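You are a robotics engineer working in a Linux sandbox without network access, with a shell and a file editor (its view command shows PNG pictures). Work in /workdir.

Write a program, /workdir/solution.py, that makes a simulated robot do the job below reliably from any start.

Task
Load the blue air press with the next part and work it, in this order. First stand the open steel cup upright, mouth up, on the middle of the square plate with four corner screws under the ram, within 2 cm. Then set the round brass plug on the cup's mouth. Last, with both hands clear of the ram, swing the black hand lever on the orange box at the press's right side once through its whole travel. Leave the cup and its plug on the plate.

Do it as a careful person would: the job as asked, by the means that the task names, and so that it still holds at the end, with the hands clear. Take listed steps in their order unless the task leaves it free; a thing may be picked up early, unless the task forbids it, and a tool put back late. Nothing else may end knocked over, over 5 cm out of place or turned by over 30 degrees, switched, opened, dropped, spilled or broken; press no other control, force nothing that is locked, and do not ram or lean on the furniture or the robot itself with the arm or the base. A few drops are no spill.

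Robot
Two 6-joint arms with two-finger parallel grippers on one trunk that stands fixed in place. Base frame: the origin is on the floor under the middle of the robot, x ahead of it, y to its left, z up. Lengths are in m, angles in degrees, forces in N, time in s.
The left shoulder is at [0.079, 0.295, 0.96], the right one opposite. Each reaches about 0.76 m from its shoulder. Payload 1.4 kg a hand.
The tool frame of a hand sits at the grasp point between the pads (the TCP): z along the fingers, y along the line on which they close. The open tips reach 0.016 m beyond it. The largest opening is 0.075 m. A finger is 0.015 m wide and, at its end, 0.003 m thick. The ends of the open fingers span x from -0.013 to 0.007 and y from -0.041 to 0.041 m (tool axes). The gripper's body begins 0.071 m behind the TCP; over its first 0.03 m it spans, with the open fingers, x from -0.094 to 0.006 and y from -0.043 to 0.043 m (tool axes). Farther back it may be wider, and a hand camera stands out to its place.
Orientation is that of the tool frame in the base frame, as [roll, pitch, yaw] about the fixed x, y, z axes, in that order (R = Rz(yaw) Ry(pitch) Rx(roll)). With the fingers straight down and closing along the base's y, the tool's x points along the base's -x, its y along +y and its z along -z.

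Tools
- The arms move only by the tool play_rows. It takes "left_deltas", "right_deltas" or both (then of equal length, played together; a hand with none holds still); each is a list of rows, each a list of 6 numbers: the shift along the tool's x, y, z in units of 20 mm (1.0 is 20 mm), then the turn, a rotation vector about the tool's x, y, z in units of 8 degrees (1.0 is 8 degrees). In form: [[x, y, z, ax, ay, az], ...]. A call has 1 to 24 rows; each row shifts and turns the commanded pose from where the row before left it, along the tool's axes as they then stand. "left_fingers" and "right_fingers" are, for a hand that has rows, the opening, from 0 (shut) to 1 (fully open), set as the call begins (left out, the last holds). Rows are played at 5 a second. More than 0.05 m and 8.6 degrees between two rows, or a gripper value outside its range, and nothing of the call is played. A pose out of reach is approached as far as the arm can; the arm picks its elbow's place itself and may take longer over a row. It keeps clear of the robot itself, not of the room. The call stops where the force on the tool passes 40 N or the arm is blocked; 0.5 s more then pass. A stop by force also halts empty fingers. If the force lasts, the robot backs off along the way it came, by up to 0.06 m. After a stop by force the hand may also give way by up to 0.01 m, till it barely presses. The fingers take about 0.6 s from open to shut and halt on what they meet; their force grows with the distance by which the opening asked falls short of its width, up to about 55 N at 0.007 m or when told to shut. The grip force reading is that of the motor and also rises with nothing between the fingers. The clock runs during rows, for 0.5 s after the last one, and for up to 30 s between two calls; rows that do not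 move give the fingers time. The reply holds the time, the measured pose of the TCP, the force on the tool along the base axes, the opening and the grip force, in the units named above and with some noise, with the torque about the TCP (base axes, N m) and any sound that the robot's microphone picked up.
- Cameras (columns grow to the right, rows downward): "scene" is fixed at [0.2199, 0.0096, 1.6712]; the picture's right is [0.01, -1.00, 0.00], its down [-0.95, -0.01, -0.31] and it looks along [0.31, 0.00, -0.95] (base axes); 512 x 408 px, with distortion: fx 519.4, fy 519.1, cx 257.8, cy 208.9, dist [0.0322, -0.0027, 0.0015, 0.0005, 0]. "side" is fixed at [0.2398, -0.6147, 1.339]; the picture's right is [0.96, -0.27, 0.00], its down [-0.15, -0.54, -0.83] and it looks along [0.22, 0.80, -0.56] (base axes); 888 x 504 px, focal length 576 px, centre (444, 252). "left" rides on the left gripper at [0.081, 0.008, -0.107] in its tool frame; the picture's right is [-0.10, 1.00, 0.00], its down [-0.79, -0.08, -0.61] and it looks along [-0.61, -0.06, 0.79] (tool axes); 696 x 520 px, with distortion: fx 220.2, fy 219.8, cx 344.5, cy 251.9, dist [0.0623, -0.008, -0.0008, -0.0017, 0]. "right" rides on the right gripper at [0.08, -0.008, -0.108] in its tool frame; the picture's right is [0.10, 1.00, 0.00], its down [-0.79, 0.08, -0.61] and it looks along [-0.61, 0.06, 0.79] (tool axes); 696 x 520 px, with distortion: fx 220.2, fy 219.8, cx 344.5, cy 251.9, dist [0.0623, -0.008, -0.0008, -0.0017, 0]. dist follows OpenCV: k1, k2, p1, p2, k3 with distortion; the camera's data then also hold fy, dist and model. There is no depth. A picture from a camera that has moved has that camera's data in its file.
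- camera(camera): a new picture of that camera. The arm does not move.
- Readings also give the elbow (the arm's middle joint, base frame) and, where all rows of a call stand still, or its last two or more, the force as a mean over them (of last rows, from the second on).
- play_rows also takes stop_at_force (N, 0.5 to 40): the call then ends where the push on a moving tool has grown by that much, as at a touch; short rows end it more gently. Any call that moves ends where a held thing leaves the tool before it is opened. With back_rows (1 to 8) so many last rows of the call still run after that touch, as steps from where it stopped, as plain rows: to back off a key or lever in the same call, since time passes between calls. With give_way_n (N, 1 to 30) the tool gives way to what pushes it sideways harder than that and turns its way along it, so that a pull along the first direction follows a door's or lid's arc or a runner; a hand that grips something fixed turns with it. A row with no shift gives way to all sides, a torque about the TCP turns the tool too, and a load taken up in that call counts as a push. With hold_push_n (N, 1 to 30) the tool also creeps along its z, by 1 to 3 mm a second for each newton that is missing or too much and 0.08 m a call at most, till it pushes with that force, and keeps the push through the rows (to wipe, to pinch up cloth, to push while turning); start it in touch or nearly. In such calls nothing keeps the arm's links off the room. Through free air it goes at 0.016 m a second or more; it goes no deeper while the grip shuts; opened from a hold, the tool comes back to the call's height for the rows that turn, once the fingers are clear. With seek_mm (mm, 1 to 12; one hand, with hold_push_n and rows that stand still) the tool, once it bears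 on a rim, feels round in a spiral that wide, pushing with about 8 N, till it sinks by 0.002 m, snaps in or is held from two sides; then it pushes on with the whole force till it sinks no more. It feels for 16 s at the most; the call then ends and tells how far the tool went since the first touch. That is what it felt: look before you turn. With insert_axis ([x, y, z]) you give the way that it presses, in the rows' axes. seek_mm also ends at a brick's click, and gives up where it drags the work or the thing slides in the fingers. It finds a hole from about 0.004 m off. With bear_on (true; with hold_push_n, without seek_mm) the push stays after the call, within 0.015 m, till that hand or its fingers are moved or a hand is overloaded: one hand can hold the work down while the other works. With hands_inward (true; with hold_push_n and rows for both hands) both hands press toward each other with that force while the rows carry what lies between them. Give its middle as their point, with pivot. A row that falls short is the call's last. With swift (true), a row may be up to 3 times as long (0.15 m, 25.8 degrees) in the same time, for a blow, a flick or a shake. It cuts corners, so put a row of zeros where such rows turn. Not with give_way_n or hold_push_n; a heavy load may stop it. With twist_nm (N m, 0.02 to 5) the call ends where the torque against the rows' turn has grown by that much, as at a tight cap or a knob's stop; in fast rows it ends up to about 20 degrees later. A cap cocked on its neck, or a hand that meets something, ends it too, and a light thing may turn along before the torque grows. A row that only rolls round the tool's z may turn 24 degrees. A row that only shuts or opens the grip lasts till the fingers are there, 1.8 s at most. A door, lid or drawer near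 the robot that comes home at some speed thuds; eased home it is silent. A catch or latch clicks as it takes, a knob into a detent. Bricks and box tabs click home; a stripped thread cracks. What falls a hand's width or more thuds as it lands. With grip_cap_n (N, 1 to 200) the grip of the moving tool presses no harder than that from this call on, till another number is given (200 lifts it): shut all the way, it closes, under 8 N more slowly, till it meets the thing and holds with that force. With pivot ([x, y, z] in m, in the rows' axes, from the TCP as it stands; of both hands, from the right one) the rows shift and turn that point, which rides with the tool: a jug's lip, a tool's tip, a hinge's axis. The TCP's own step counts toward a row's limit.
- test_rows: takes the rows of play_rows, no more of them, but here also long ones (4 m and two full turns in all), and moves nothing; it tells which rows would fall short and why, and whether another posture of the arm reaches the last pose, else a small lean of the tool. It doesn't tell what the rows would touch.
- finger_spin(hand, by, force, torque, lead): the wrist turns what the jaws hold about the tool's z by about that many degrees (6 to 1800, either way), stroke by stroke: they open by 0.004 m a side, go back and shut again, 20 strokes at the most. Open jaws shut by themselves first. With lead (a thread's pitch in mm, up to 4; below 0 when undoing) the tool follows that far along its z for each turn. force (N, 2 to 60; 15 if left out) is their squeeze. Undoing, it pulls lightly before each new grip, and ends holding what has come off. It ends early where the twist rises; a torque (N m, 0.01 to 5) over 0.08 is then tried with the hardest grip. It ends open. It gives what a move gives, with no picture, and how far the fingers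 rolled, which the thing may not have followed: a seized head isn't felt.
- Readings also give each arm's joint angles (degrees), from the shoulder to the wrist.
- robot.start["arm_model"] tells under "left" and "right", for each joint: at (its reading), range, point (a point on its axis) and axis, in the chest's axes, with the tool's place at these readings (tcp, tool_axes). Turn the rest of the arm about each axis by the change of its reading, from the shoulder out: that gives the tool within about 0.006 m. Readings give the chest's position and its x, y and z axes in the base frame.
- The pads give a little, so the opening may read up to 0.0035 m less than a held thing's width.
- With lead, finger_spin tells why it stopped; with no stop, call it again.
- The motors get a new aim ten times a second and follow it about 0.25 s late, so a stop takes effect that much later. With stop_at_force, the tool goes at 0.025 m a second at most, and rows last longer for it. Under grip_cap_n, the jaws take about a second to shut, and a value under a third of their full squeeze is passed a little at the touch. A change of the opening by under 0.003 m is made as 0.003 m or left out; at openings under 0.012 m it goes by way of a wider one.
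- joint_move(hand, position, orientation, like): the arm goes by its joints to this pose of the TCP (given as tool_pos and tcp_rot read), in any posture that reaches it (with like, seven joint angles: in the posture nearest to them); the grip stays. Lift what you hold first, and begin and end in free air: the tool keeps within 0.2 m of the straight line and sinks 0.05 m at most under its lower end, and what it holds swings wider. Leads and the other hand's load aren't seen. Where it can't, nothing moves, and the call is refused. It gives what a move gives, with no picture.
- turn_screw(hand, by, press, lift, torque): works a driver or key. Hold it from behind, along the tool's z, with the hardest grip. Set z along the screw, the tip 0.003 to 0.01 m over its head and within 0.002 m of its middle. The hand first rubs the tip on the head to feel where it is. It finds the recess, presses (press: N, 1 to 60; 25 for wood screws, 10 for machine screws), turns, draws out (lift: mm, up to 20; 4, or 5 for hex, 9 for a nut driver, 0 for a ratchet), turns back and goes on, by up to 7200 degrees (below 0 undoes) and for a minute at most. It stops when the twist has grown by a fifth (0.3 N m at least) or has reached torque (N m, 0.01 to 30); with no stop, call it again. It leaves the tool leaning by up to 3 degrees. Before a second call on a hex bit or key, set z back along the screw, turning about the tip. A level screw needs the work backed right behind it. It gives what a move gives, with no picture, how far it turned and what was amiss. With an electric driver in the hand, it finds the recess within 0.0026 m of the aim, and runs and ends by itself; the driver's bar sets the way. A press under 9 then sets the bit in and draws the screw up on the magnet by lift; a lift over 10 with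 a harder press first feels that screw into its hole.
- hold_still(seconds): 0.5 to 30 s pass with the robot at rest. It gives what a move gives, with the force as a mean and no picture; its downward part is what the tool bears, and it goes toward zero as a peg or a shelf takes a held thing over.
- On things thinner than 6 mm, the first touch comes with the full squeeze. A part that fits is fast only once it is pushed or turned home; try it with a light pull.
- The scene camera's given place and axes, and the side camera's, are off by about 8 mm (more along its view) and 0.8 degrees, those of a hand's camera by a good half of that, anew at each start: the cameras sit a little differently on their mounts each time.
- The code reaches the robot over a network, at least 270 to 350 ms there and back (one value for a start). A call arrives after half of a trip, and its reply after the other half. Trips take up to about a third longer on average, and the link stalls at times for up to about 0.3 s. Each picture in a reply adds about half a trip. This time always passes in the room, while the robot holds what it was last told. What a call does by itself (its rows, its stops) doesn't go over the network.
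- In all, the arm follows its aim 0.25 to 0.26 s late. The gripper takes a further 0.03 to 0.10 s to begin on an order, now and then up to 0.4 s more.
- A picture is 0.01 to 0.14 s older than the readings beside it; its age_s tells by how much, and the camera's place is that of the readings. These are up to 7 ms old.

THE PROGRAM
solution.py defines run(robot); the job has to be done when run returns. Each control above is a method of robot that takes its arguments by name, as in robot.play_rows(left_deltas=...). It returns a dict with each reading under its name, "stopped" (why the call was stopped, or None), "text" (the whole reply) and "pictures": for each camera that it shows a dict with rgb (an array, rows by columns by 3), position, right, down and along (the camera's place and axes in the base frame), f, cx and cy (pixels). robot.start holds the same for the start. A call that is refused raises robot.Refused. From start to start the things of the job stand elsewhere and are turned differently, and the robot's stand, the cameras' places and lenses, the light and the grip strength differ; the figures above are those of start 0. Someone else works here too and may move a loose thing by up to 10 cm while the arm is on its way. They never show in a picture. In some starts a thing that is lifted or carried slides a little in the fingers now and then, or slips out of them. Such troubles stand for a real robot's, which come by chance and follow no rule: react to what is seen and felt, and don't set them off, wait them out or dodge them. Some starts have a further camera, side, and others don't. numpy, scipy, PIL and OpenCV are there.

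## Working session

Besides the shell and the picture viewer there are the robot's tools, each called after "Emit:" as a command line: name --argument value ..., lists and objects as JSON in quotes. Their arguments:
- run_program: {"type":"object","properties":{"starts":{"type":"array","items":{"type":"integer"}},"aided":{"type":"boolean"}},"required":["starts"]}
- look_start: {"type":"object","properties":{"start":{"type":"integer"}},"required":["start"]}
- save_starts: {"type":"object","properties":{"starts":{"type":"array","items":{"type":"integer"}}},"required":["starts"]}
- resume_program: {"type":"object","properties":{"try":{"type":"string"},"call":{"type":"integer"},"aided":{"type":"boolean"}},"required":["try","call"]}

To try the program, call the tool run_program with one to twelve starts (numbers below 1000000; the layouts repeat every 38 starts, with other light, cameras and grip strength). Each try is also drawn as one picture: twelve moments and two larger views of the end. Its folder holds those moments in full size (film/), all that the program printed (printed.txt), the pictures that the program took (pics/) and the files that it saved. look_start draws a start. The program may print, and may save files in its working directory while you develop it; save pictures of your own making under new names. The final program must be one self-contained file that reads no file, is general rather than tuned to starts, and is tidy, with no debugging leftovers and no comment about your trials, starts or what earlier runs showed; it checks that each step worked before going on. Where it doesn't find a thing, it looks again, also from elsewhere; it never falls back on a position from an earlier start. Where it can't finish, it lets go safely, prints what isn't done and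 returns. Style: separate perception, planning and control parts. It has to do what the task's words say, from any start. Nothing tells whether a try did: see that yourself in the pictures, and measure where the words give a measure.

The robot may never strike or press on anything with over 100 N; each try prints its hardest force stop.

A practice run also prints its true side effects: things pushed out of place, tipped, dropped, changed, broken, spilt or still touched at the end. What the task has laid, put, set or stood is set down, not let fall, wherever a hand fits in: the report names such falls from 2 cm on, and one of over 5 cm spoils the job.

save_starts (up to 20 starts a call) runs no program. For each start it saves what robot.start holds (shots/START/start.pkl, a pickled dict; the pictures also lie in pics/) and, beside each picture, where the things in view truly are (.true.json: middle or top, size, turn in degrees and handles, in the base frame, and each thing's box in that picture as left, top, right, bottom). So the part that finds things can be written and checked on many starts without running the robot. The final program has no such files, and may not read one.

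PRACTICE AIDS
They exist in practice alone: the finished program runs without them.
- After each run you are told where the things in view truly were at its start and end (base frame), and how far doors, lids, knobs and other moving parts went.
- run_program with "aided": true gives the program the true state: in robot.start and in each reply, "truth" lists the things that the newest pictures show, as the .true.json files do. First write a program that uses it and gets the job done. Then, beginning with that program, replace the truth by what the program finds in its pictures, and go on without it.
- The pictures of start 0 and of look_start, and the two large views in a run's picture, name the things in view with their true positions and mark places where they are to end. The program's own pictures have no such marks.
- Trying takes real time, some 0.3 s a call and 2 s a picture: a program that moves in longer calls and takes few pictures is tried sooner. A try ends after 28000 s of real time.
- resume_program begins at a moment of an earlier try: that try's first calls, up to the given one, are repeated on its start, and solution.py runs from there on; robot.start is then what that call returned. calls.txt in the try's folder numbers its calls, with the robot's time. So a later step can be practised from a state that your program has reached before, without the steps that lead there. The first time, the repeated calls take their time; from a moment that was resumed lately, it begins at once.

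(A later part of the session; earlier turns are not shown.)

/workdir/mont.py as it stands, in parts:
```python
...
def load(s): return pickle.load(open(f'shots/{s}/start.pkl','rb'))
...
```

```bash
cd /workdir && ls && cat mk.sh && cat p0_head.py p1_fit.py p2_see.py
```

```text
ba.py
base_x.py
core.py
crop.py
dev.py
dv.py
g2.py
gba.py
grip.json
kin.py
lst.py
mk.sh
mont.py
p0_head.py
p1_fit.py
p2_see.py
pics
pm.py
press.json
runs
shots
show.py
sol.py
solution.py
start0
t1.py
v
cat p0_head.py p1_fit.py p2_see.py $(ls p3_*.py p4_*.py p5_*.py p6_*.py 2>/dev/null) > sol.py
"""Loads the air press with the steel cup and the brass plug, then swings its hand lever.

Perception fits wire models of the gripper, the press and the parts to the edges in the pictures.
Planning chooses hand poses in the press's own frame, whose origin is on the floor under the middle of the
plate, with x into the press, y to its left and z up. Control drives the soft arms to those poses and
checks each step by sight and touch. Lengths are in metres, angles in degrees unless they are rotation vectors.
"""
import copy

import cv2
import numpy as np
from scipy.optimize import least_squares
from scipy.spatial.transform import Rotation

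# ---------------------------------------------------------------------------------------------------------------
# Shapes
# ---------------------------------------------------------------------------------------------------------------
UP = np.array([0.0, 0.0, 1.0])
TABLE_Z, PLATE_Z = 0.78, 0.795

# The press as boxes: x, y and z range, whether it is painted blue, whether its edges are fitted.
PRESS = {
    "ledge": ((-0.170, -0.081), (-0.210, 0.250), (0.758, TABLE_Z), True, True),
    "table": ((-0.081, 0.600), (-0.210, 0.240), (0.742, TABLE_Z), False, True),
    "plate": ((-0.085, 0.1095), (-0.1097, 0.1097), (TABLE_Z, PLATE_Z), False, True),
    "left column": ((0.141, 0.600), (0.206, 0.230), (TABLE_Z, 1.300), True, True),
    "right column": ((0.141, 0.600), (-0.199, -0.175), (TABLE_Z, 1.300), True, True),
    "valve box": ((-0.057, 0.039), (-0.260, -0.200), (0.634, 0.723), False, True),
    "cabinet": ((-0.130, 0.600), (-0.195, 0.220), (0.100, 0.755), True, False),
    "head": ((-0.110, 0.600), (-0.230, 0.270), (1.300, 1.420), True, False),
    "back wall": ((0.360, 0.600), (-0.175, 0.206), (TABLE_Z, 1.300), False, False),
}
BOXES = np.array([part[:3] for part in PRESS.values()])
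PAINTED = np.array([part[3] for part in PRESS.values()] + [False])
PLATE = np.array(PRESS["plate"][:2])
SCREWS = [(i * 0.0703, j * 0.0952, 0.7968) for i in (-1, 1) for j in (-1, 1)]
SCREW_RADIUS = 0.007

CUP_RADIUS, CUP_HEIGHT, CUP_BORE, CUP_CHAMFER = 0.035, 0.060, 0.0255, 0.002
PLUG_RADIUS, PLUG_HEIGHT, SPIGOT_RADIUS, SPIGOT_HEIGHT = 0.031, 0.022, 0.025, 0.008

LEVER_PIVOT = np.array([-0.010, -0.275, 0.690])
LEVER_LENGTH, LEVER_TRAVEL = 0.120, 25.0
HANDLE_RADIUS, HANDLE_SPAN = 0.012, (0.095, 0.140)

# Edges of the open left gripper in its tool frame, in mm. The right one is its mirror image.
FULL_GAP = 0.075
FINGER_EDGES = (
    [[(6.5, -40.0, 14.0), (9.1, -42.7, -15.6), (8.9, -54.3, -42.1), (11.0, -59.5, -63.0)],
     [(11.1, -58.0, -63.7), (11.1, -39.6, -63.6), (-8.7, -39.4, -63.8)],
     [(8.4, -58.0, -63.8), (-34.8, -58.3, -63.6)],
     [(4.5, -37.3, 15.5), (-5.5, -36.3, 11.6), (-41.6, -37.1, -35.0)]],
    [[(6.5, 39.5, 14.5), (10.0, 42.5, -16.4), (9.2, 57.7, -51.2), (9.2, 57.9, -68.2)],
     [(11.4, 30.0, -70.4), (11.4, 55.3, -70.4)],
     [(7.1, 58.9, -70.2), (-30.9, 59.3, -69.9)],
     [(3.2, 36.7, 16.8), (-11.5, 36.9, 10.1), (-35.0, 37.1, -27.5)]])
BODY_EDGES = [
    [(11.0, -20.3, -81.0), (11.0, 21.3, -81.0)],
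    [(4.6, -33.7, -73.3), (5.1, -33.4, -80.8)], [(4.5, -32.5, -81.0), (4.5, -24.4, -81.0)],
    [(3.9, 40.6, -73.9), (3.8, 40.0, -81.0)], [(4.4, 24.3, -81.0), (4.3, 39.0, -80.9)],
    [(-21.5, -22.0, -86.0), (-14.8, -15.7, -86.0), (-10.5, -6.9, -86.0), (-9.7, 3.2, -86.0),
     (-13.0, 13.3, -86.0), (-19.8, 21.2, -85.9), (-28.2, 25.7, -85.9)]]
BODY_BULK = [[(x, y, z) for x in (11, -60) for y in (-36, 42) for z in (-64, -86)],
             [(x, y, z) for x in (-12, -40) for y in (-26, 32) for z in (-86, -150)]]


def unit(v):
    return v / (np.linalg.norm(v, axis=-1, keepdims=True) + 1e-12)


def turn(rotation_vector):
    return Rotation.from_rotvec(rotation_vector).as_matrix()


def rotation_vector(matrix):
    return Rotation.from_matrix(matrix).as_rotvec()


# ---------------------------------------------------------------------------------------------------------------
# Perception: pictures and edge fitting
# ---------------------------------------------------------------------------------------------------------------
class View:
    """A picture with its lens and the camera's pose (the rows of R are its right, down and along)."""

    def __init__(self, picture):
        self.rgb = np.asarray(picture["rgb"], np.float32)
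        self.log = np.log(cv2.GaussianBlur(self.rgb, (0, 0), 0.7) + 12)
        self.hidden = np.zeros(self.rgb.shape[:2], np.uint8)
        self.focal = np.array([picture["f"], picture.get("fy", picture["f"])])
        self.centre = np.array([picture["cx"], picture["cy"]])
        self.distortion = np.array(picture.get("dist", np.zeros(5)), float)
        self.R = Rotation.from_matrix([picture["right"], picture["down"], picture["along"]]).as_matrix()
        self.position = np.array(picture["position"], float)

    def at(self, R, position):
        view = copy.copy(self)
        view.R, view.position = R, position
        return view

    def in_frame(self, origin, axes):
        """The same view, with its pose told in the frame that has this origin and these axes (columns)."""
        return self.at(self.R @ axes, (self.position - origin) @ axes)

    def nudged(self, step):
        """Shifted by step[:3] and turned by step[3:], both in the camera's axes."""
        return self.at(turn(step[3:]).T @ self.R, self.position + step[:3] @ self.R)

    def step_to(self, other):
        return np.r_[self.R @ (other.position - self.position), rotation_vector(self.R @ other.R.T)]

    def local(self, points):
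        return (points - self.position) @ self.R.T

    def pixels(self, local):
        flat = local[..., :2] / np.maximum(local[..., 2:], 1e-4)
        x, y = np.clip(flat[..., 0], -3, 3), np.clip(flat[..., 1], -3, 3)
        k1, k2, p1, p2, k3 = self.distortion
        r2 = np.minimum(x * x + y * y, 5.0)
        radial = 1 + r2 * (k1 + r2 * (k2 + r2 * k3))
        skew = np.stack([2 * p1 * x * y + p2 * (r2 + 2 * x * x), 2 * p2 * x * y + p1 * (r2 + 2 * y * y)], -1)
        return (flat * radial[..., None] + skew) * self.focal + self.centre

    def project(self, points):
        return self.pixels(self.local(points))

    def normals(self, points, tangents):
        along = unit(self.project(points + 1e-4 * tangents) - self.project(points))
        return np.stack([-along[..., 1], along[..., 0]], -1)

    def shows(self, uv):
        """Whether these pixels are in the picture and not covered."""
        size = np.array(self.hidden.shape[::-1])
        at = np.clip(uv, 0, size - 1).astype(int)
        return ((uv > 3) & (uv < size - 4)).all(-1) & (self.hidden[at[..., 1], at[..., 0]] == 0)

    def covered_by(self, solids, margin=2):
        """The same view, with the convex hulls of these point sets marked as covered."""
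        view = copy.copy(self)
        view.hidden = self.hidden.copy()
        for points in solids:
            points = points[self.local(points)[:, 2] > 0.01]
            if len(points) > 2:
                hull = cv2.convexHull(np.clip(self.project(points), -2000, 3000).round().astype(np.int32))
                cv2.fillConvexPoly(view.hidden, hull, 1)
                cv2.polylines(view.hidden, [hull], True, 1, 2 * margin + 1)
        return view


class Outline:
    """Points on a model's edges. side tells toward which side of an edge's picture blue paint lies (0: any edge)."""

    def __init__(self, points, tangents, side=None):
        self.points, self.tangents = points, tangents
        self.side = np.zeros(len(points)) if side is None else side

    @staticmethod
    def along(polylines, step):
        points, tangents = [], []
        for line in polylines:
            for a, b in zip(line[:-1], line[1:]):
                count = max(1, int(round(np.linalg.norm(b - a) / step)))
                points.append(a + np.outer((np.arange(count) + 0.5) / count, b - a))
                tangents.append(np.tile((b - a) / count, (count, 1)))
        return Outline(np.concatenate(points), np.concatenate(tangents))

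    def pick(self, keep):
        return Outline(self.points[keep], self.tangents[keep], self.side[keep])

    def seen_in(self, view, spacing):
        """The points that the view shows, about spacing pixels apart (the tangents give their old spacing)."""
        uv = view.project(self.points)
        lengths = np.linalg.norm(view.project(self.points + self.tangents) - uv, axis=1)
        shown = view.shows(uv) & (view.local(self.points)[:, 2] > 0.03)
        marks = np.floor(np.cumsum(np.minimum(lengths, spacing) * shown) / spacing)
        return Outline(self.points, unit(self.tangents), self.side).pick(np.diff(marks, prepend=0) > 0)


def sample(image, uv):
    """The image's values at these (fractional) pixels."""
    flat = np.clip(uv.reshape(-1, 2), -10, 5000).astype(np.float32)
    count = len(flat)
    flat = np.concatenate([flat, np.zeros((1024 - count % 1024, 2), np.float32)]).reshape(-1, 1024, 2)
    values = cv2.remap(image, flat, None, cv2.INTER_LINEAR, borderMode=cv2.BORDER_REPLICATE)
    return values.reshape((-1,) + image.shape[2:])[:count].reshape(uv.shape[:-1] + image.shape[2:])


def contrast(view, uv, normals, side, reach):
    """How much of an edge lies within reach pixels of uv: 0 to 1, below 0 with the blue on the wrong side."""
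    step = sample(view.log, uv + reach * normals) - sample(view.log, uv - reach * normals)
    painted = np.clip(side * (step[..., 2] - step[..., 0]) / 0.35, -0.5, 1)
    plain = 0.5 * np.minimum(np.abs(step).mean(-1) / 0.3, 1)
    return np.where(side != 0, painted, plain) * view.shows(uv)


def match(view, outline, reach):
    """The nearest strong edge across each point of the outline: its pixel, its normal and a weight."""
    uv = view.project(outline.points)
    normals = view.normals(outline.points, outline.tangents)
    along = normals[:, ::-1] * [1, -1]
    offsets = np.arange(-reach - 2, reach + 2.01, 0.5)
    grid = uv[:, None] + offsets[None, :, None] * normals[:, None]
    profile = np.mean([sample(view.rgb, grid + k * along[:, None]) for k in (-1.5, -0.5, 0.5, 1.5)], axis=0)
    slope = (profile[:, 6:-2] + profile[:, 5:-3] - profile[:, 3:-5] - profile[:, 2:-6]) / 2
    strength = np.linalg.norm(slope, axis=2) / (profile.mean(axis=(1, 2))[:, None] + 25)
    blueness = np.log((profile[..., 2] + 12) / (profile[..., 0] + 12))
    side = outline.side[:, None]
    gate = np.where(side != 0, np.clip(side * (blueness[:, 8:] - blueness[:, :-8]) / 0.15, 0, 1), 1)
    offsets = offsets[4:-4]
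    peak = np.zeros(strength.shape, bool)
    peak[:, 1:-1] = (strength[:, 1:-1] >= strength[:, :-2]) & (strength[:, 1:-1] > strength[:, 2:])
    merit = peak * gate * np.sqrt(strength) * np.exp(-0.5 * (offsets / reach) ** 2)
    best, rows = np.clip(merit.argmax(1), 1, len(offsets) - 2), np.arange(len(uv))
    before, here, after = (strength[rows, best + k] for k in (-1, 0, 1))
    shift = offsets[best] + 0.5 * np.clip(0.5 * (before - after) / (before - 2 * here + after - 1e-9), -1, 1)
    weight = np.clip((here * gate[rows, best] - 0.05) / 0.15, 0, 1) * peak[rows, best]
    return uv + shift[:, None] * normals, normals, weight


def solve(pixels_of, matches, prior, start, scale):
    """Robust least squares: the x that puts pixels_of(x) on the matched edges, held near 0 by the deviations prior.

    Also gives the share of the points that end on an edge."""
    places, normals, weight = matches

    def misses(x):
        return ((pixels_of(x) - places) * normals).sum(1)

    x, stiffness = np.array(start, float), 4 / np.square(prior)
    for _ in range(4):
        miss = misses(x)
        jacobian = np.stack([(misses(x + 1e-5 * e) - miss) / 1e-5 for e in np.eye(len(x))], 1)
        w = weight / (1 + (miss / scale) ** 2) ** 2
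        system = jacobian.T @ (jacobian * w[:, None]) + np.diag(stiffness)
        x -= np.linalg.solve(system, jacobian.T @ (w * miss) + stiffness * x)
    return x, float(np.mean(weight * np.exp(-0.5 * (misses(x) / 1.0) ** 2)))


def search_camera(view, outline_of, spread, reaches, seed=0, tries=500):
    """Coarse fit of the camera's pose: rounds of random tries, each drawn around the best of the round before."""
    random = np.random.default_rng(seed)
    mean, scatter = np.zeros(6), np.eye(6)
    for reach in reaches:
        current = view.nudged(mean * spread)
        outline = outline_of(current)
        if len(outline.points) < 10:
            break
        normals = current.normals(outline.points, outline.tangents)
        draws = random.multivariate_normal(mean, scatter, tries)
        steps = draws * spread
        uv = view.pixels((view.local(outline.points) - steps[:, None, :3]) @ turn(steps[:, 3:]))
        scores = contrast(view, uv, normals, outline.side, reach).mean(1) - 0.002 * (draws ** 2).sum(1)
        best = draws[np.argsort(-scores)[:tries // 25]]
        mean, scatter = best[:len(best) // 3].mean(0), 0.3 * scatter + np.cov(best.T)
    return view.nudged(mean * spread)


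def refine_camera(view, guess, outline_of, prior, reaches):
    """Fine fit of the camera's pose from guess, held near view's. Gives the view and the share of edges found."""
    step, share = view.step_to(guess), 0.0
    for reach in reaches:
        current = view.nudged(step)
        outline = outline_of(current)
        if len(outline.points) < 10:
            return current, 0.0
        step, share = solve(lambda x: view.nudged(x).project(outline.points), match(current, outline, reach),
                            prior, step, max(0.7 * reach, 1.0))
    return view.nudged(step), share


# ---------------------------------------------------------------------------------------------------------------
# Perception: the gripper and the press
# ---------------------------------------------------------------------------------------------------------------
def gripper_parts(side, gap):
    """The edges of the two fingers and of the body, and the body's bulk, in the tool frame."""
    scale = np.array([1, 1 if side == "left" else -1, 1]) / 1000
    travel = np.array([0, 1000 * (FULL_GAP - gap) / 2, 0])
    fingers = [[(np.array(line) + way * travel) * scale for line in lines] for way, lines in zip((1, -1), FINGER_EDGES)]
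    return fingers, [np.array(line) * scale for line in BODY_EDGES], [np.array(solid) * scale for solid in BODY_BULK]


def fit_mount(view, side, gap):
    """Where the hand's camera truly sits, from the gripper in its picture (view is in the tool frame)."""
    fingers, body, _ = gripper_parts(side, gap)
    edges = Outline.along(fingers[0] + fingers[1] + body, 0.001)

    def outline_of(current):
        return edges.seen_in(current, 5)

    spread, prior = np.array([4, 4, 4, 3, 3, 4]) / 1000, np.array([6, 6, 16, 10, 10, 10]) / 1000
    starts = [view.nudged(np.array([0, 0, ahead, 0, 0, 0])) for ahead in np.arange(-0.021, 0.025, 0.007)]
    guesses = [search_camera(start, outline_of, spread, (6, 4, 3, 2), tries=400) for start in starts]
    return max((refine_camera(view, guess, outline_of, prior, (4, 2, 2)) for guess in guesses), key=lambda fit: fit[1])


def without_gripper(view, side, gap):
    """The view (in the tool frame) with the gripper marked as covering what lies behind it."""
    fingers, _, bulk = gripper_parts(side, gap)
    return view.covered_by([np.concatenate(lines) for lines in fingers] + bulk, margin=1)


def ring(radius, count):
    angles = np.linspace(0, 2 * np.pi, count + 1)
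    return radius * np.stack([np.cos(angles), np.sin(angles), 0 * angles], 1)


def press_edges():
    lines = [np.array(screw) + ring(SCREW_RADIUS, 12) for screw in SCREWS]
    for *ranges, _, fitted in PRESS.values():
        corners = np.stack(np.meshgrid(*ranges, indexing="ij"), -1)
        if fitted:
            lines += [line for axis in range(3) for line in np.moveaxis(corners, axis, 2).reshape(4, 2, 3)]
    edges = Outline.along(lines, 0.003)
    return edges.pick((edges.points[:, 0] < 0.3) & (edges.points[:, 2] < 1.15))


PRESS_EDGES = press_edges()


def cast(origin, targets):
    """The press's box that each ray from origin through a target meets first (-1: none), and where (1: the target)."""
    rays = targets - origin
    rays = np.where(np.abs(rays) < 1e-9, 1e-9, rays)
    t = (BOXES - origin[:, None]) / rays[:, None, :, None]
    near, far = t.min(3).max(2), t.max(3).min(2)
    near = np.where((near < far) & (near > 0), near, np.inf)
    return np.where(np.isfinite(near.min(1)), near.argmin(1), -1), near.min(1)


def press_outline(view, spacing=5):
    """The press's edges that this view shows, with the side of each on which the blue paint lies."""
    outline = PRESS_EDGES.seen_in(view, spacing)
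    distance = np.linalg.norm(outline.points - view.position, axis=1)
    shown = cast(view.position, outline.points)[1] > 1 - 0.001 / distance
    points, tangents = outline.points[shown], outline.tangents[shown]
    across = unit(np.cross(tangents, points - view.position)) * distance[shown, None] / view.focal[0]
    towards = ((view.project(points + across) - view.project(points)) * view.normals(points, tangents)).sum(1)
    one, other = (PAINTED[cast(view.position, points + way * across)[0]] for way in (1, -1))
    return Outline(points, tangents, np.sign(towards) * (one * 1.0 - other))


def fit_press(view, shift, swing, rounds):
    """The camera's true pose in the press's frame, where view's is off by about shift (m) and swing (degrees)."""
    spread = np.array([shift] * 3 + [np.radians(swing)] * 3)
    widest = float(np.clip(view.focal[0] * (spread[3] + shift / 0.4), 4, 14))
    reaches = np.geomspace(widest, 2, 6)
    guesses = [view] + [search_camera(view, lambda v: press_outline(v, 9), spread, reaches, seed) for seed in range(rounds)]
    fits = [refine_camera(view, guess, press_outline, 2 * spread, (6, 4, 3, 2, 2)) for guess in guesses]
    return max(fits, key=lambda fit: fit[1])


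def press_axes(yaw):
    return turn(np.radians(yaw) * UP)


def locate_press(view):
    """Origin and axes of the press in the base frame from a fixed camera, and the share of its edges found."""
    shifts = np.stack(np.meshgrid(np.arange(-0.05, 0.051, 0.01), np.arange(-0.05, 0.051, 0.01), 0), -1).reshape(-1, 3)
    found = []
    for yaw in range(-20, 21, 4):
        axes = press_axes(yaw)
        for centre in [np.array([x, y, 0]) for x in (0.5, 0.6, 0.7) for y in (-0.15, -0.05, 0.05, 0.15, 0.25)]:
            seen = view.in_frame(centre, axes)
            outline = press_outline(seen, 8)
            outline = outline.pick(outline.side != 0)
            normals = seen.normals(outline.points, outline.tangents)
            scores = contrast(seen, seen.project(outline.points + shifts[:, None]), normals, outline.side, 5)
            scores = scores.sum(1) / (len(normals) + 20)
            found.append((scores.max(), centre + axes @ shifts[scores.argmax()], axes))
    found.sort(key=lambda entry: -entry[0])
    fits = [fit_press(view.in_frame(origin, axes), 0.008, 1.0, 1) for _, origin, axes in found[:4]]
    seen, share = max(fits, key=lambda fit: fit[1])
    tipped = view.R.T @ seen.R
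    axes = press_axes(np.degrees(np.arctan2(tipped[1, 0] - tipped[0, 1], tipped[0, 0] + tipped[1, 1])))
    ray = tipped @ (PLATE_Z * UP - seen.position)
    middle = view.position + ray * (PLATE_Z - view.position[2]) / ray[2]
    return middle * [1, 1, 0], axes, share
```

```bash
cd /workdir && cat dv.py dev.py kin.py base_x.py show.py mont.py && cat solution.py && cat t1.py
```

```text
from sol import *
from dev import load,truth,mont,gam
import pickle,time,sys
np.set_printoptions(precision=4,suppress=True,linewidth=200)
def draw(v,P,col=(255,0,0),z=2,flip=False,crop=None,g=0.7,im=None):
    if im is None: im=cv2.resize(gam(v.rgb,g),None,fx=z,fy=z,interpolation=cv2.INTER_CUBIC)
    for u in v.project(P):
        if abs(u).max()<2000: cv2.circle(im,tuple(int(a) for a in ((u+.5)*z*16-8)),16,col,-1,cv2.LINE_AA,4)
    if crop is not None: im=im[max(0,int(crop[1]*z)):int(crop[3]*z),max(0,int(crop[0]*z)):int(crop[2]*z)]
    return im[::-1,::-1].copy() if flip else im
def pose(r,c): return np.array(r[c+'_tool_pos']),Rotation.from_euler('xyz',r[c+'_tcp_rot'],degrees=True).as_matrix()
def origin(s): return np.array(truth(s%38)['press bolster']['top'])*[1,1,0]
def handview(r,c,mount):
    p,R=pose(r,c);v=View(r['pictures'][c]).at(mount.R,mount.position);v=without_gripper(v,c,r[c+'_finger_gap'])
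    return v.at(v.R@R.T,p+R@v.position)
def truetool(v,mount):
    R=v.R.T@mount.R;return v.position-R@mount.position,R
import pickle,json,glob,numpy as np,cv2
from mont import mont,load
def truth(s):
    T={}
    for f in sorted(glob.glob(f'shots/{s}/pics/*.true.json')):
        for t in json.load(open(f))['things']: T[t['name']]=t
    return T
def proj(p,X):
    R=np.array([p['right'],p['down'],p['along']])
    Y=(np.asarray(X,float)-p['position'])@R.T
    x=Y[...,0]/Y[...,2];y=Y[...,1]/Y[...,2]
    d=p.get('dist',np.zeros(5)); r2=x*x+y*y
    k=1+d[0]*r2+d[1]*r2*r2
    xd=x*k+2*d[2]*x*y+d[3]*(r2+2*x*x); yd=y*k+d[2]*(r2+2*y*y)+2*d[3]*x*y
    return np.stack([p['f']*xd+p['cx'],p.get('fy',p['f'])*yd+p['cy']],-1)
def ortho(p,c,z,half=(0.3,0.35),res=0.001):
    xs=np.arange(half[0],-half[0],-res); ys=np.arange(half[1],-half[1],-res)
    X=np.stack(np.broadcast_arrays(c[0]+xs[:,None],c[1]+ys[None,:],z),-1)
    uv=proj(p,X).astype(np.float32)
    return cv2.remap(p['rgb'],uv[...,0],uv[...,1],cv2.INTER_CUBIC)
def gam(im,g=0.6): return (255*(im/255.)**g).astype(np.uint8)
import numpy as np
from scipy.spatial.transform import Rotation as Rot
from scipy.optimize import least_squares
class Kin:
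    def __init__(s,m,chest=(0,0,0.96)):
        s.m=m; s.c=np.array(chest); s.idx=[0,1,3,4,5,6]
    def fk(s,q,all=False):
        m=s.m;R=np.eye(3);t=np.zeros(3);P=[]
        for i,a in zip(s.idx,q):
            p=np.array(m['point'][i]);ax=np.array(m['axis'][i])
            P.append(R@p+t+s.c)
            Ri=Rot.from_rotvec(ax*np.radians(a-m['at'][i])).as_matrix()
            t=R@(p-Ri@p)+t;R=R@Ri
        pos=R@np.array(m['tcp'])+t+s.c; Rt=R@np.array(m['tool_axes']).T
        return (pos,Rt,P) if all else (pos,Rt)
    def ik(s,p,R,q0=None):
        m=s.m;lo=[m['range'][i][0] for i in s.idx];hi=[m['range'][i][1] for i in s.idx]
        q0=np.array([m['at'][i] for i in s.idx]) if q0 is None else q0
        def f(q):
            a,b=s.fk(q);return np.r_[(a-p),0.2*Rot.from_matrix(b@R.T).as_rotvec()]
        r=least_squares(f,q0,bounds=(lo,hi),x_scale=100)
        return r.x,np.linalg.norm(r.fun)
def toolR(yaw,tilt):
    y,t=np.radians(yaw),np.radians(tilt)
    h=np.array([np.cos(y),np.sin(y),0]);z=h*np.sin(t)+np.array([0,0,-np.cos(t)])
    yy=np.array([-np.sin(y),np.cos(y),0]);return np.stack([np.cross(yy,z),yy,z],1)
import numpy as np, pickle
from scipy.spatial.transform import Rotation as Rot
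np.set_printoptions(precision=4,suppress=True,linewidth=200)
def toolR(yaw,tilt):
    y,t=np.radians(yaw),np.radians(tilt)
    h=np.array([np.cos(y),np.sin(y),0]);z=h*np.sin(t)+np.array([0,0,-np.cos(t)])
    yy=np.array([-np.sin(y),np.cos(y),0]);return np.stack([np.cross(yy,z),yy,z],1)
LOG=[]
class Arm:
    def __init__(s,robot,side):
        s.r=robot;s.side=side;s.read(robot.start);s.cp=s.p.copy();s.cR=s.R.copy()
    def read(s,r):
        s.last=r;s.p=np.array(r[s.side+'_tool_pos']);s.R=Rot.from_euler('xyz',r[s.side+'_tcp_rot'],degrees=True).as_matrix()
        s.f=np.array(r[s.side+'_ft_force']);s.gap=r[s.side+'_finger_gap']
    def yaw(s,p): return np.degrees(np.arctan2(p[1]-(0.3 if s.side=='left' else -0.3),p[0]-0.06))
    def go(s,p,R=None,step=0.03,hold=1,fingers=None,tag='',**kw):
        p=np.array(p,float);R=s.cR if R is None else R
        rv=Rot.from_matrix(s.cR.T@R).as_rotvec()
        n=int(max(1,np.ceil(np.linalg.norm(p-s.cp)/step),np.ceil(np.degrees(np.linalg.norm(rv))/7)))
        rows=[];Rc=s.cR
        for i in range(n):
            rows.append(list(Rc.T@(p-s.cp)/n/0.02)+list(np.degrees(rv)/n/8));Rc=Rc@Rot.from_rotvec(rv/n).as_matrix()
        rows+=[[0]*6]*hold
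        rows=[[float(v) for v in r] for r in rows]
        if fingers is not None: kw[s.side+'_fingers']=fingers
        for k in range(0,len(rows),24):
            r=s.r.play_rows(**{s.side+'_deltas':rows[k:k+24]},**kw)
        s.cp,s.cR=p,R;s.read(r)
        print(tag,'t',r['time'],'cmd',p,'err mm',((s.p-p)*1000).round(1),'rot',np.degrees(Rot.from_matrix(s.R@R.T).as_rotvec()).round(1),'F',s.f,'gap',s.gap,r[s.side+'_grasp_force'],r['stopped'],list(r.get('pictures',{})))
        return r
    def shot(s,tag,cams=None):
        for c in cams or [s.side]:
            r=s.r.camera(camera=c);LOG.append((tag,c,r))
def dump(): pickle.dump(LOG,open('log.pkl','wb'))
from dev import *
import sys
run=sys.argv[1]; L=pickle.load(open(f'runs/{run}/log.pkl','rb'))
sel=sys.argv[2:]
ims=[]
for tag,c,r in L:
    if sel and not any(s==c or s==tag for s in sel): continue
    im=gam(r['pictures'][c]['rgb'],0.7).copy()
    if c in('left','right'): im=im[::-1,::-1].copy()
    cv2.putText(im,tag,(5,20),0,0.7,(255,255,0),2);ims.append(im)
mont(ims,3,'v/a.png')
import pickle,sys,numpy as np,cv2
def load(s): return pickle.load(open(f'shots/{s}/start.pkl','rb'))
def mont(ims,cols,name,w=None):
    h0=max(i.shape[0] for i in ims); w0=max(i.shape[1] for i in ims)
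    rows=(len(ims)+cols-1)//cols
    M=np.zeros((rows*h0,cols*w0,3),np.uint8)
    for k,i in enumerate(ims):
        M[k//cols*h0:k//cols*h0+i.shape[0],k%cols*w0:k%cols*w0+i.shape[1]]=i
    if w: M=cv2.resize(M,(w,int(M.shape[0]*w/M.shape[1])),interpolation=cv2.INTER_AREA)
    cv2.imwrite(name,M[:,:,::-1])
if __name__=='__main__':
    for g in range(4):
        ims=[]
        for s in range(g*12,min(40,g*12+12)):
            im=load(s)['pictures']['scene']['rgb'].copy()
            cv2.putText(im,str(s),(5,20),0,0.7,(255,255,0),2); ims.append(im)
        mont(ims,4,f'v/scene{g}.png')
    print(set(load(s)['pictures']['scene']['rgb'].shape for s in range(40)))
import numpy as np, pickle
from scipy.spatial.transform import Rotation as Rot
np.set_printoptions(precision=4,suppress=True,linewidth=200)
def toolR(yaw,tilt):
    y,t=np.radians(yaw),np.radians(tilt)
    h=np.array([np.cos(y),np.sin(y),0]);z=h*np.sin(t)+np.array([0,0,-np.cos(t)])
    yy=np.array([-np.sin(y),np.cos(y),0]);return np.stack([np.cross(yy,z),yy,z],1)
LOG=[]
class Arm:
    def __init__(s,robot,side):
        s.r=robot;s.side=side;s.read(robot.start);s.cp=s.p.copy();s.cR=s.R.copy()
    def read(s,r):
        s.last=r;s.p=np.array(r[s.side+'_tool_pos']);s.R=Rot.from_euler('xyz',r[s.side+'_tcp_rot'],degrees=True).as_matrix()
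        s.f=np.array(r[s.side+'_ft_force']);s.gap=r[s.side+'_finger_gap']
    def yaw(s,p): return np.degrees(np.arctan2(p[1]-(0.3 if s.side=='left' else -0.3),p[0]-0.06))
    def go(s,p,R=None,step=0.03,hold=1,fingers=None,tag='',**kw):
        p=np.array(p,float);R=s.cR if R is None else R
        rv=Rot.from_matrix(s.cR.T@R).as_rotvec()
        n=int(max(1,np.ceil(np.linalg.norm(p-s.cp)/step),np.ceil(np.degrees(np.linalg.norm(rv))/7)))
        rows=[];Rc=s.cR
        for i in range(n):
            rows.append(list(Rc.T@(p-s.cp)/n/0.02)+list(np.degrees(rv)/n/8));Rc=Rc@Rot.from_rotvec(rv/n).as_matrix()
        rows+=[[0]*6]*hold
        rows=[[float(v) for v in r] for r in rows]
        if fingers is not None: kw[s.side+'_fingers']=fingers
        for k in range(0,len(rows),24):
            r=s.r.play_rows(**{s.side+'_deltas':rows[k:k+24]},**kw)
        s.cp,s.cR=p,R;s.read(r)
        print(tag,'t',r['time'],'cmd',p,'err mm',((s.p-p)*1000).round(1),'rot',np.degrees(Rot.from_matrix(s.R@R.T).as_rotvec()).round(1),'F',s.f,'gap',s.gap,r[s.side+'_grasp_force'],r['stopped'],list(r.get('pictures',{})))
        return r
    def shot(s,tag,cams=None):
        for c in cams or [s.side]:
            r=s.r.camera(camera=c);LOG.append((tag,c,r))
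def dump(): pickle.dump(LOG,open('log.pkl','wb'))
def run(robot):
    T={t['name']:t for t in robot.start['truth']} if isinstance(robot.start['truth'],list) else None
    print(type(robot.start['truth']))
    cup=np.array(T['steel housing']['centre']);plug=np.array(T['brass end plug']['centre']);pl=np.array(T['press bolster']['top'])
    L=Arm(robot,'left');Rr=Arm(robot,'right')
    r=L.go(L.cp,tag='zero');print(r['text']);L.go(L.cp,tag='zero');L.go(L.cp,tag='zero')
    Rr.go([0.28,-0.33,1.0],toolR(0,20),tag='park');Rr.shot('park',['right','scene'])
    p=[0.38,0.2,1.0];L.go(p,toolR(L.yaw(p),45),tag='survey');L.shot('survey',['left','scene','side'])
    L.go(L.cp,tag='zero')
    R=toolR(L.yaw(cup),45);h=R[:,2].copy();h[2]=0;h/=np.linalg.norm(h)
    L.go(cup-h*0.08+[0,0,0.10],R,tag='pre1');L.shot('pre1')
    L.go(cup-h*0.06+[0,0,0.05],R,tag='pre2');L.shot('pre2')
    L.go(cup-h*0.06+[0,0,0.02],R,tag='pre3');L.shot('pre3',['left','side'])
    for k in range(4): L.go(L.cp+R[:,1]*0.002,tag='lat+')
    for k in range(6): L.go(L.cp-R[:,1]*0.002,tag='lat-')
    for k in range(4): L.go(L.cp+[0,0,0.003],tag='up')
    for k in range(4): L.go(L.cp-[0,0,0.003],tag='dn')
    L.go(cup-h*0.06+[0,0,0.11],R,tag='up')
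    R=toolR(L.yaw(pl),45)
    L.go(pl+[0,0,0.15],R,tag='pl');L.shot('pl',['left','side'])
    R=toolR(L.yaw(plug),45);h=R[:,2].copy();h[2]=0;h/=np.linalg.norm(h)
    L.go(plug-h*0.04+[0,0,0.13],R,tag='plug');L.shot('plug',['left'])
    L.go(plug-h*0.04+[0,0,0.06],R,tag='plug2');L.shot('plug2',['left','side'])
    L.go(L.cp,fingers=0,hold=4,tag='shut');L.shot('shut')
    L.go(L.cp,fingers=1,hold=4,tag='open')
    print(L.last['text'])
    hd=np.array(T['press lever']['handles'][0])
    Rr.go(hd+[-0.06,0,0.15],toolR(Rr.yaw(hd),20),tag='lev');Rr.shot('lev')
    Rr.go(hd+[-0.01,0,0.07],toolR(Rr.yaw(hd),20),tag='lev2');Rr.shot('lev2',['right','side'])
    dump()
from dv import *
t0=time.time()
for s in range(40):
    out=[]
    for c in ['scene','side']:
        o,ax,sh=locate_press(View(load(s)['pictures'][c]))
        out.append(f"{c} {((o-origin(s))[:2]*1000).round(0)} yaw {np.degrees(rotation_vector(ax)[2]):.1f} sh {sh:.2f}")
    print(s,*out,sep=' | ')
print(time.time()-t0)
```

View /workdir/start0/pics/000_side.png

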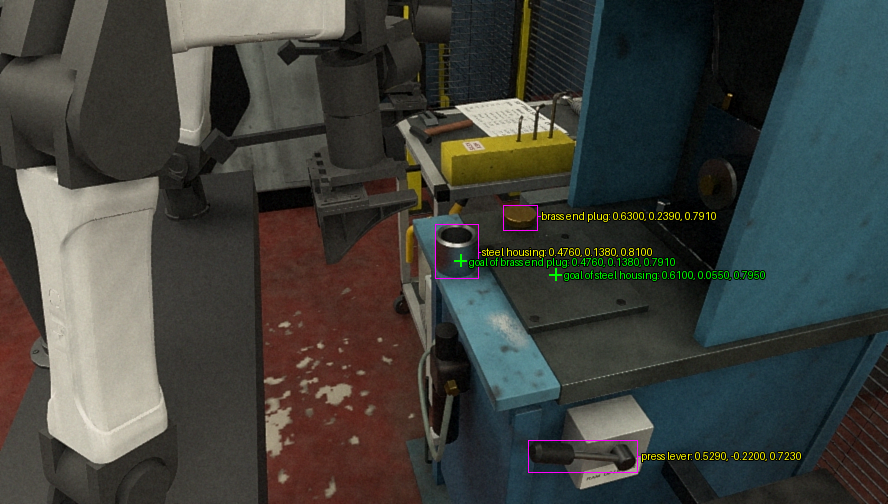

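```bash
cd /workdir && python show.py 003_start0 left right && python -c "
import pickle
L=pickle.load(open('runs/003_start0/log.pkl','rb'))
print([(t,c) for t,c,r in L])
print(L[2][2]['text'])
print(L[2][2]['truth'])
"
```

```text
[('park', 'right'), ('park', 'scene'), ('survey', 'left'), ('survey', 'scene'), ('survey', 'side'), ('pre1', 'left'), ('pre2', 'left'), ('pre3', 'left'), ('pre3', 'side'), ('pl', 'left'), ('pl', 'side'), ('plug', 'left'), ('plug2', 'left'), ('plug2', 'side'), ('shut', 'left'), ('lev', 'right'), ('lev2', 'right'), ('lev2', 'side')]
taken
[{'name': 'steel housing', 'centre': [0.476, 0.138, 0.81], 'size': [0.07, 0.07, 0.06], 'yaw': 150.0, 'tilt': 0, 'foot_top_z': [0.78, 0.84]}, {'name': 'press bolster', 'top': [0.61, 0.055, 0.795], 'size': [0.12, 0.12], 'yaw': -90.0}, {'name': 'brass end plug', 'centre': [0.63, 0.239, 0.791], 'size': [0.062, 0.062, 0.022], 'yaw': -90.0, 'tilt': 0, 'foot_top_z': [0.78, 0.802]}, {'name': 'press lever', 'centre': [0.529, -0.22, 0.723], 'handles': [[0.491, -0.22, 0.741]], 'moves': 'turns', 'axis': [0.0, -1.0, 0.0], 'pivot': [0.6, -0.22, 0.69], 'now': -25.0, 'shut_open': [-25.0, 25.0]}]
```

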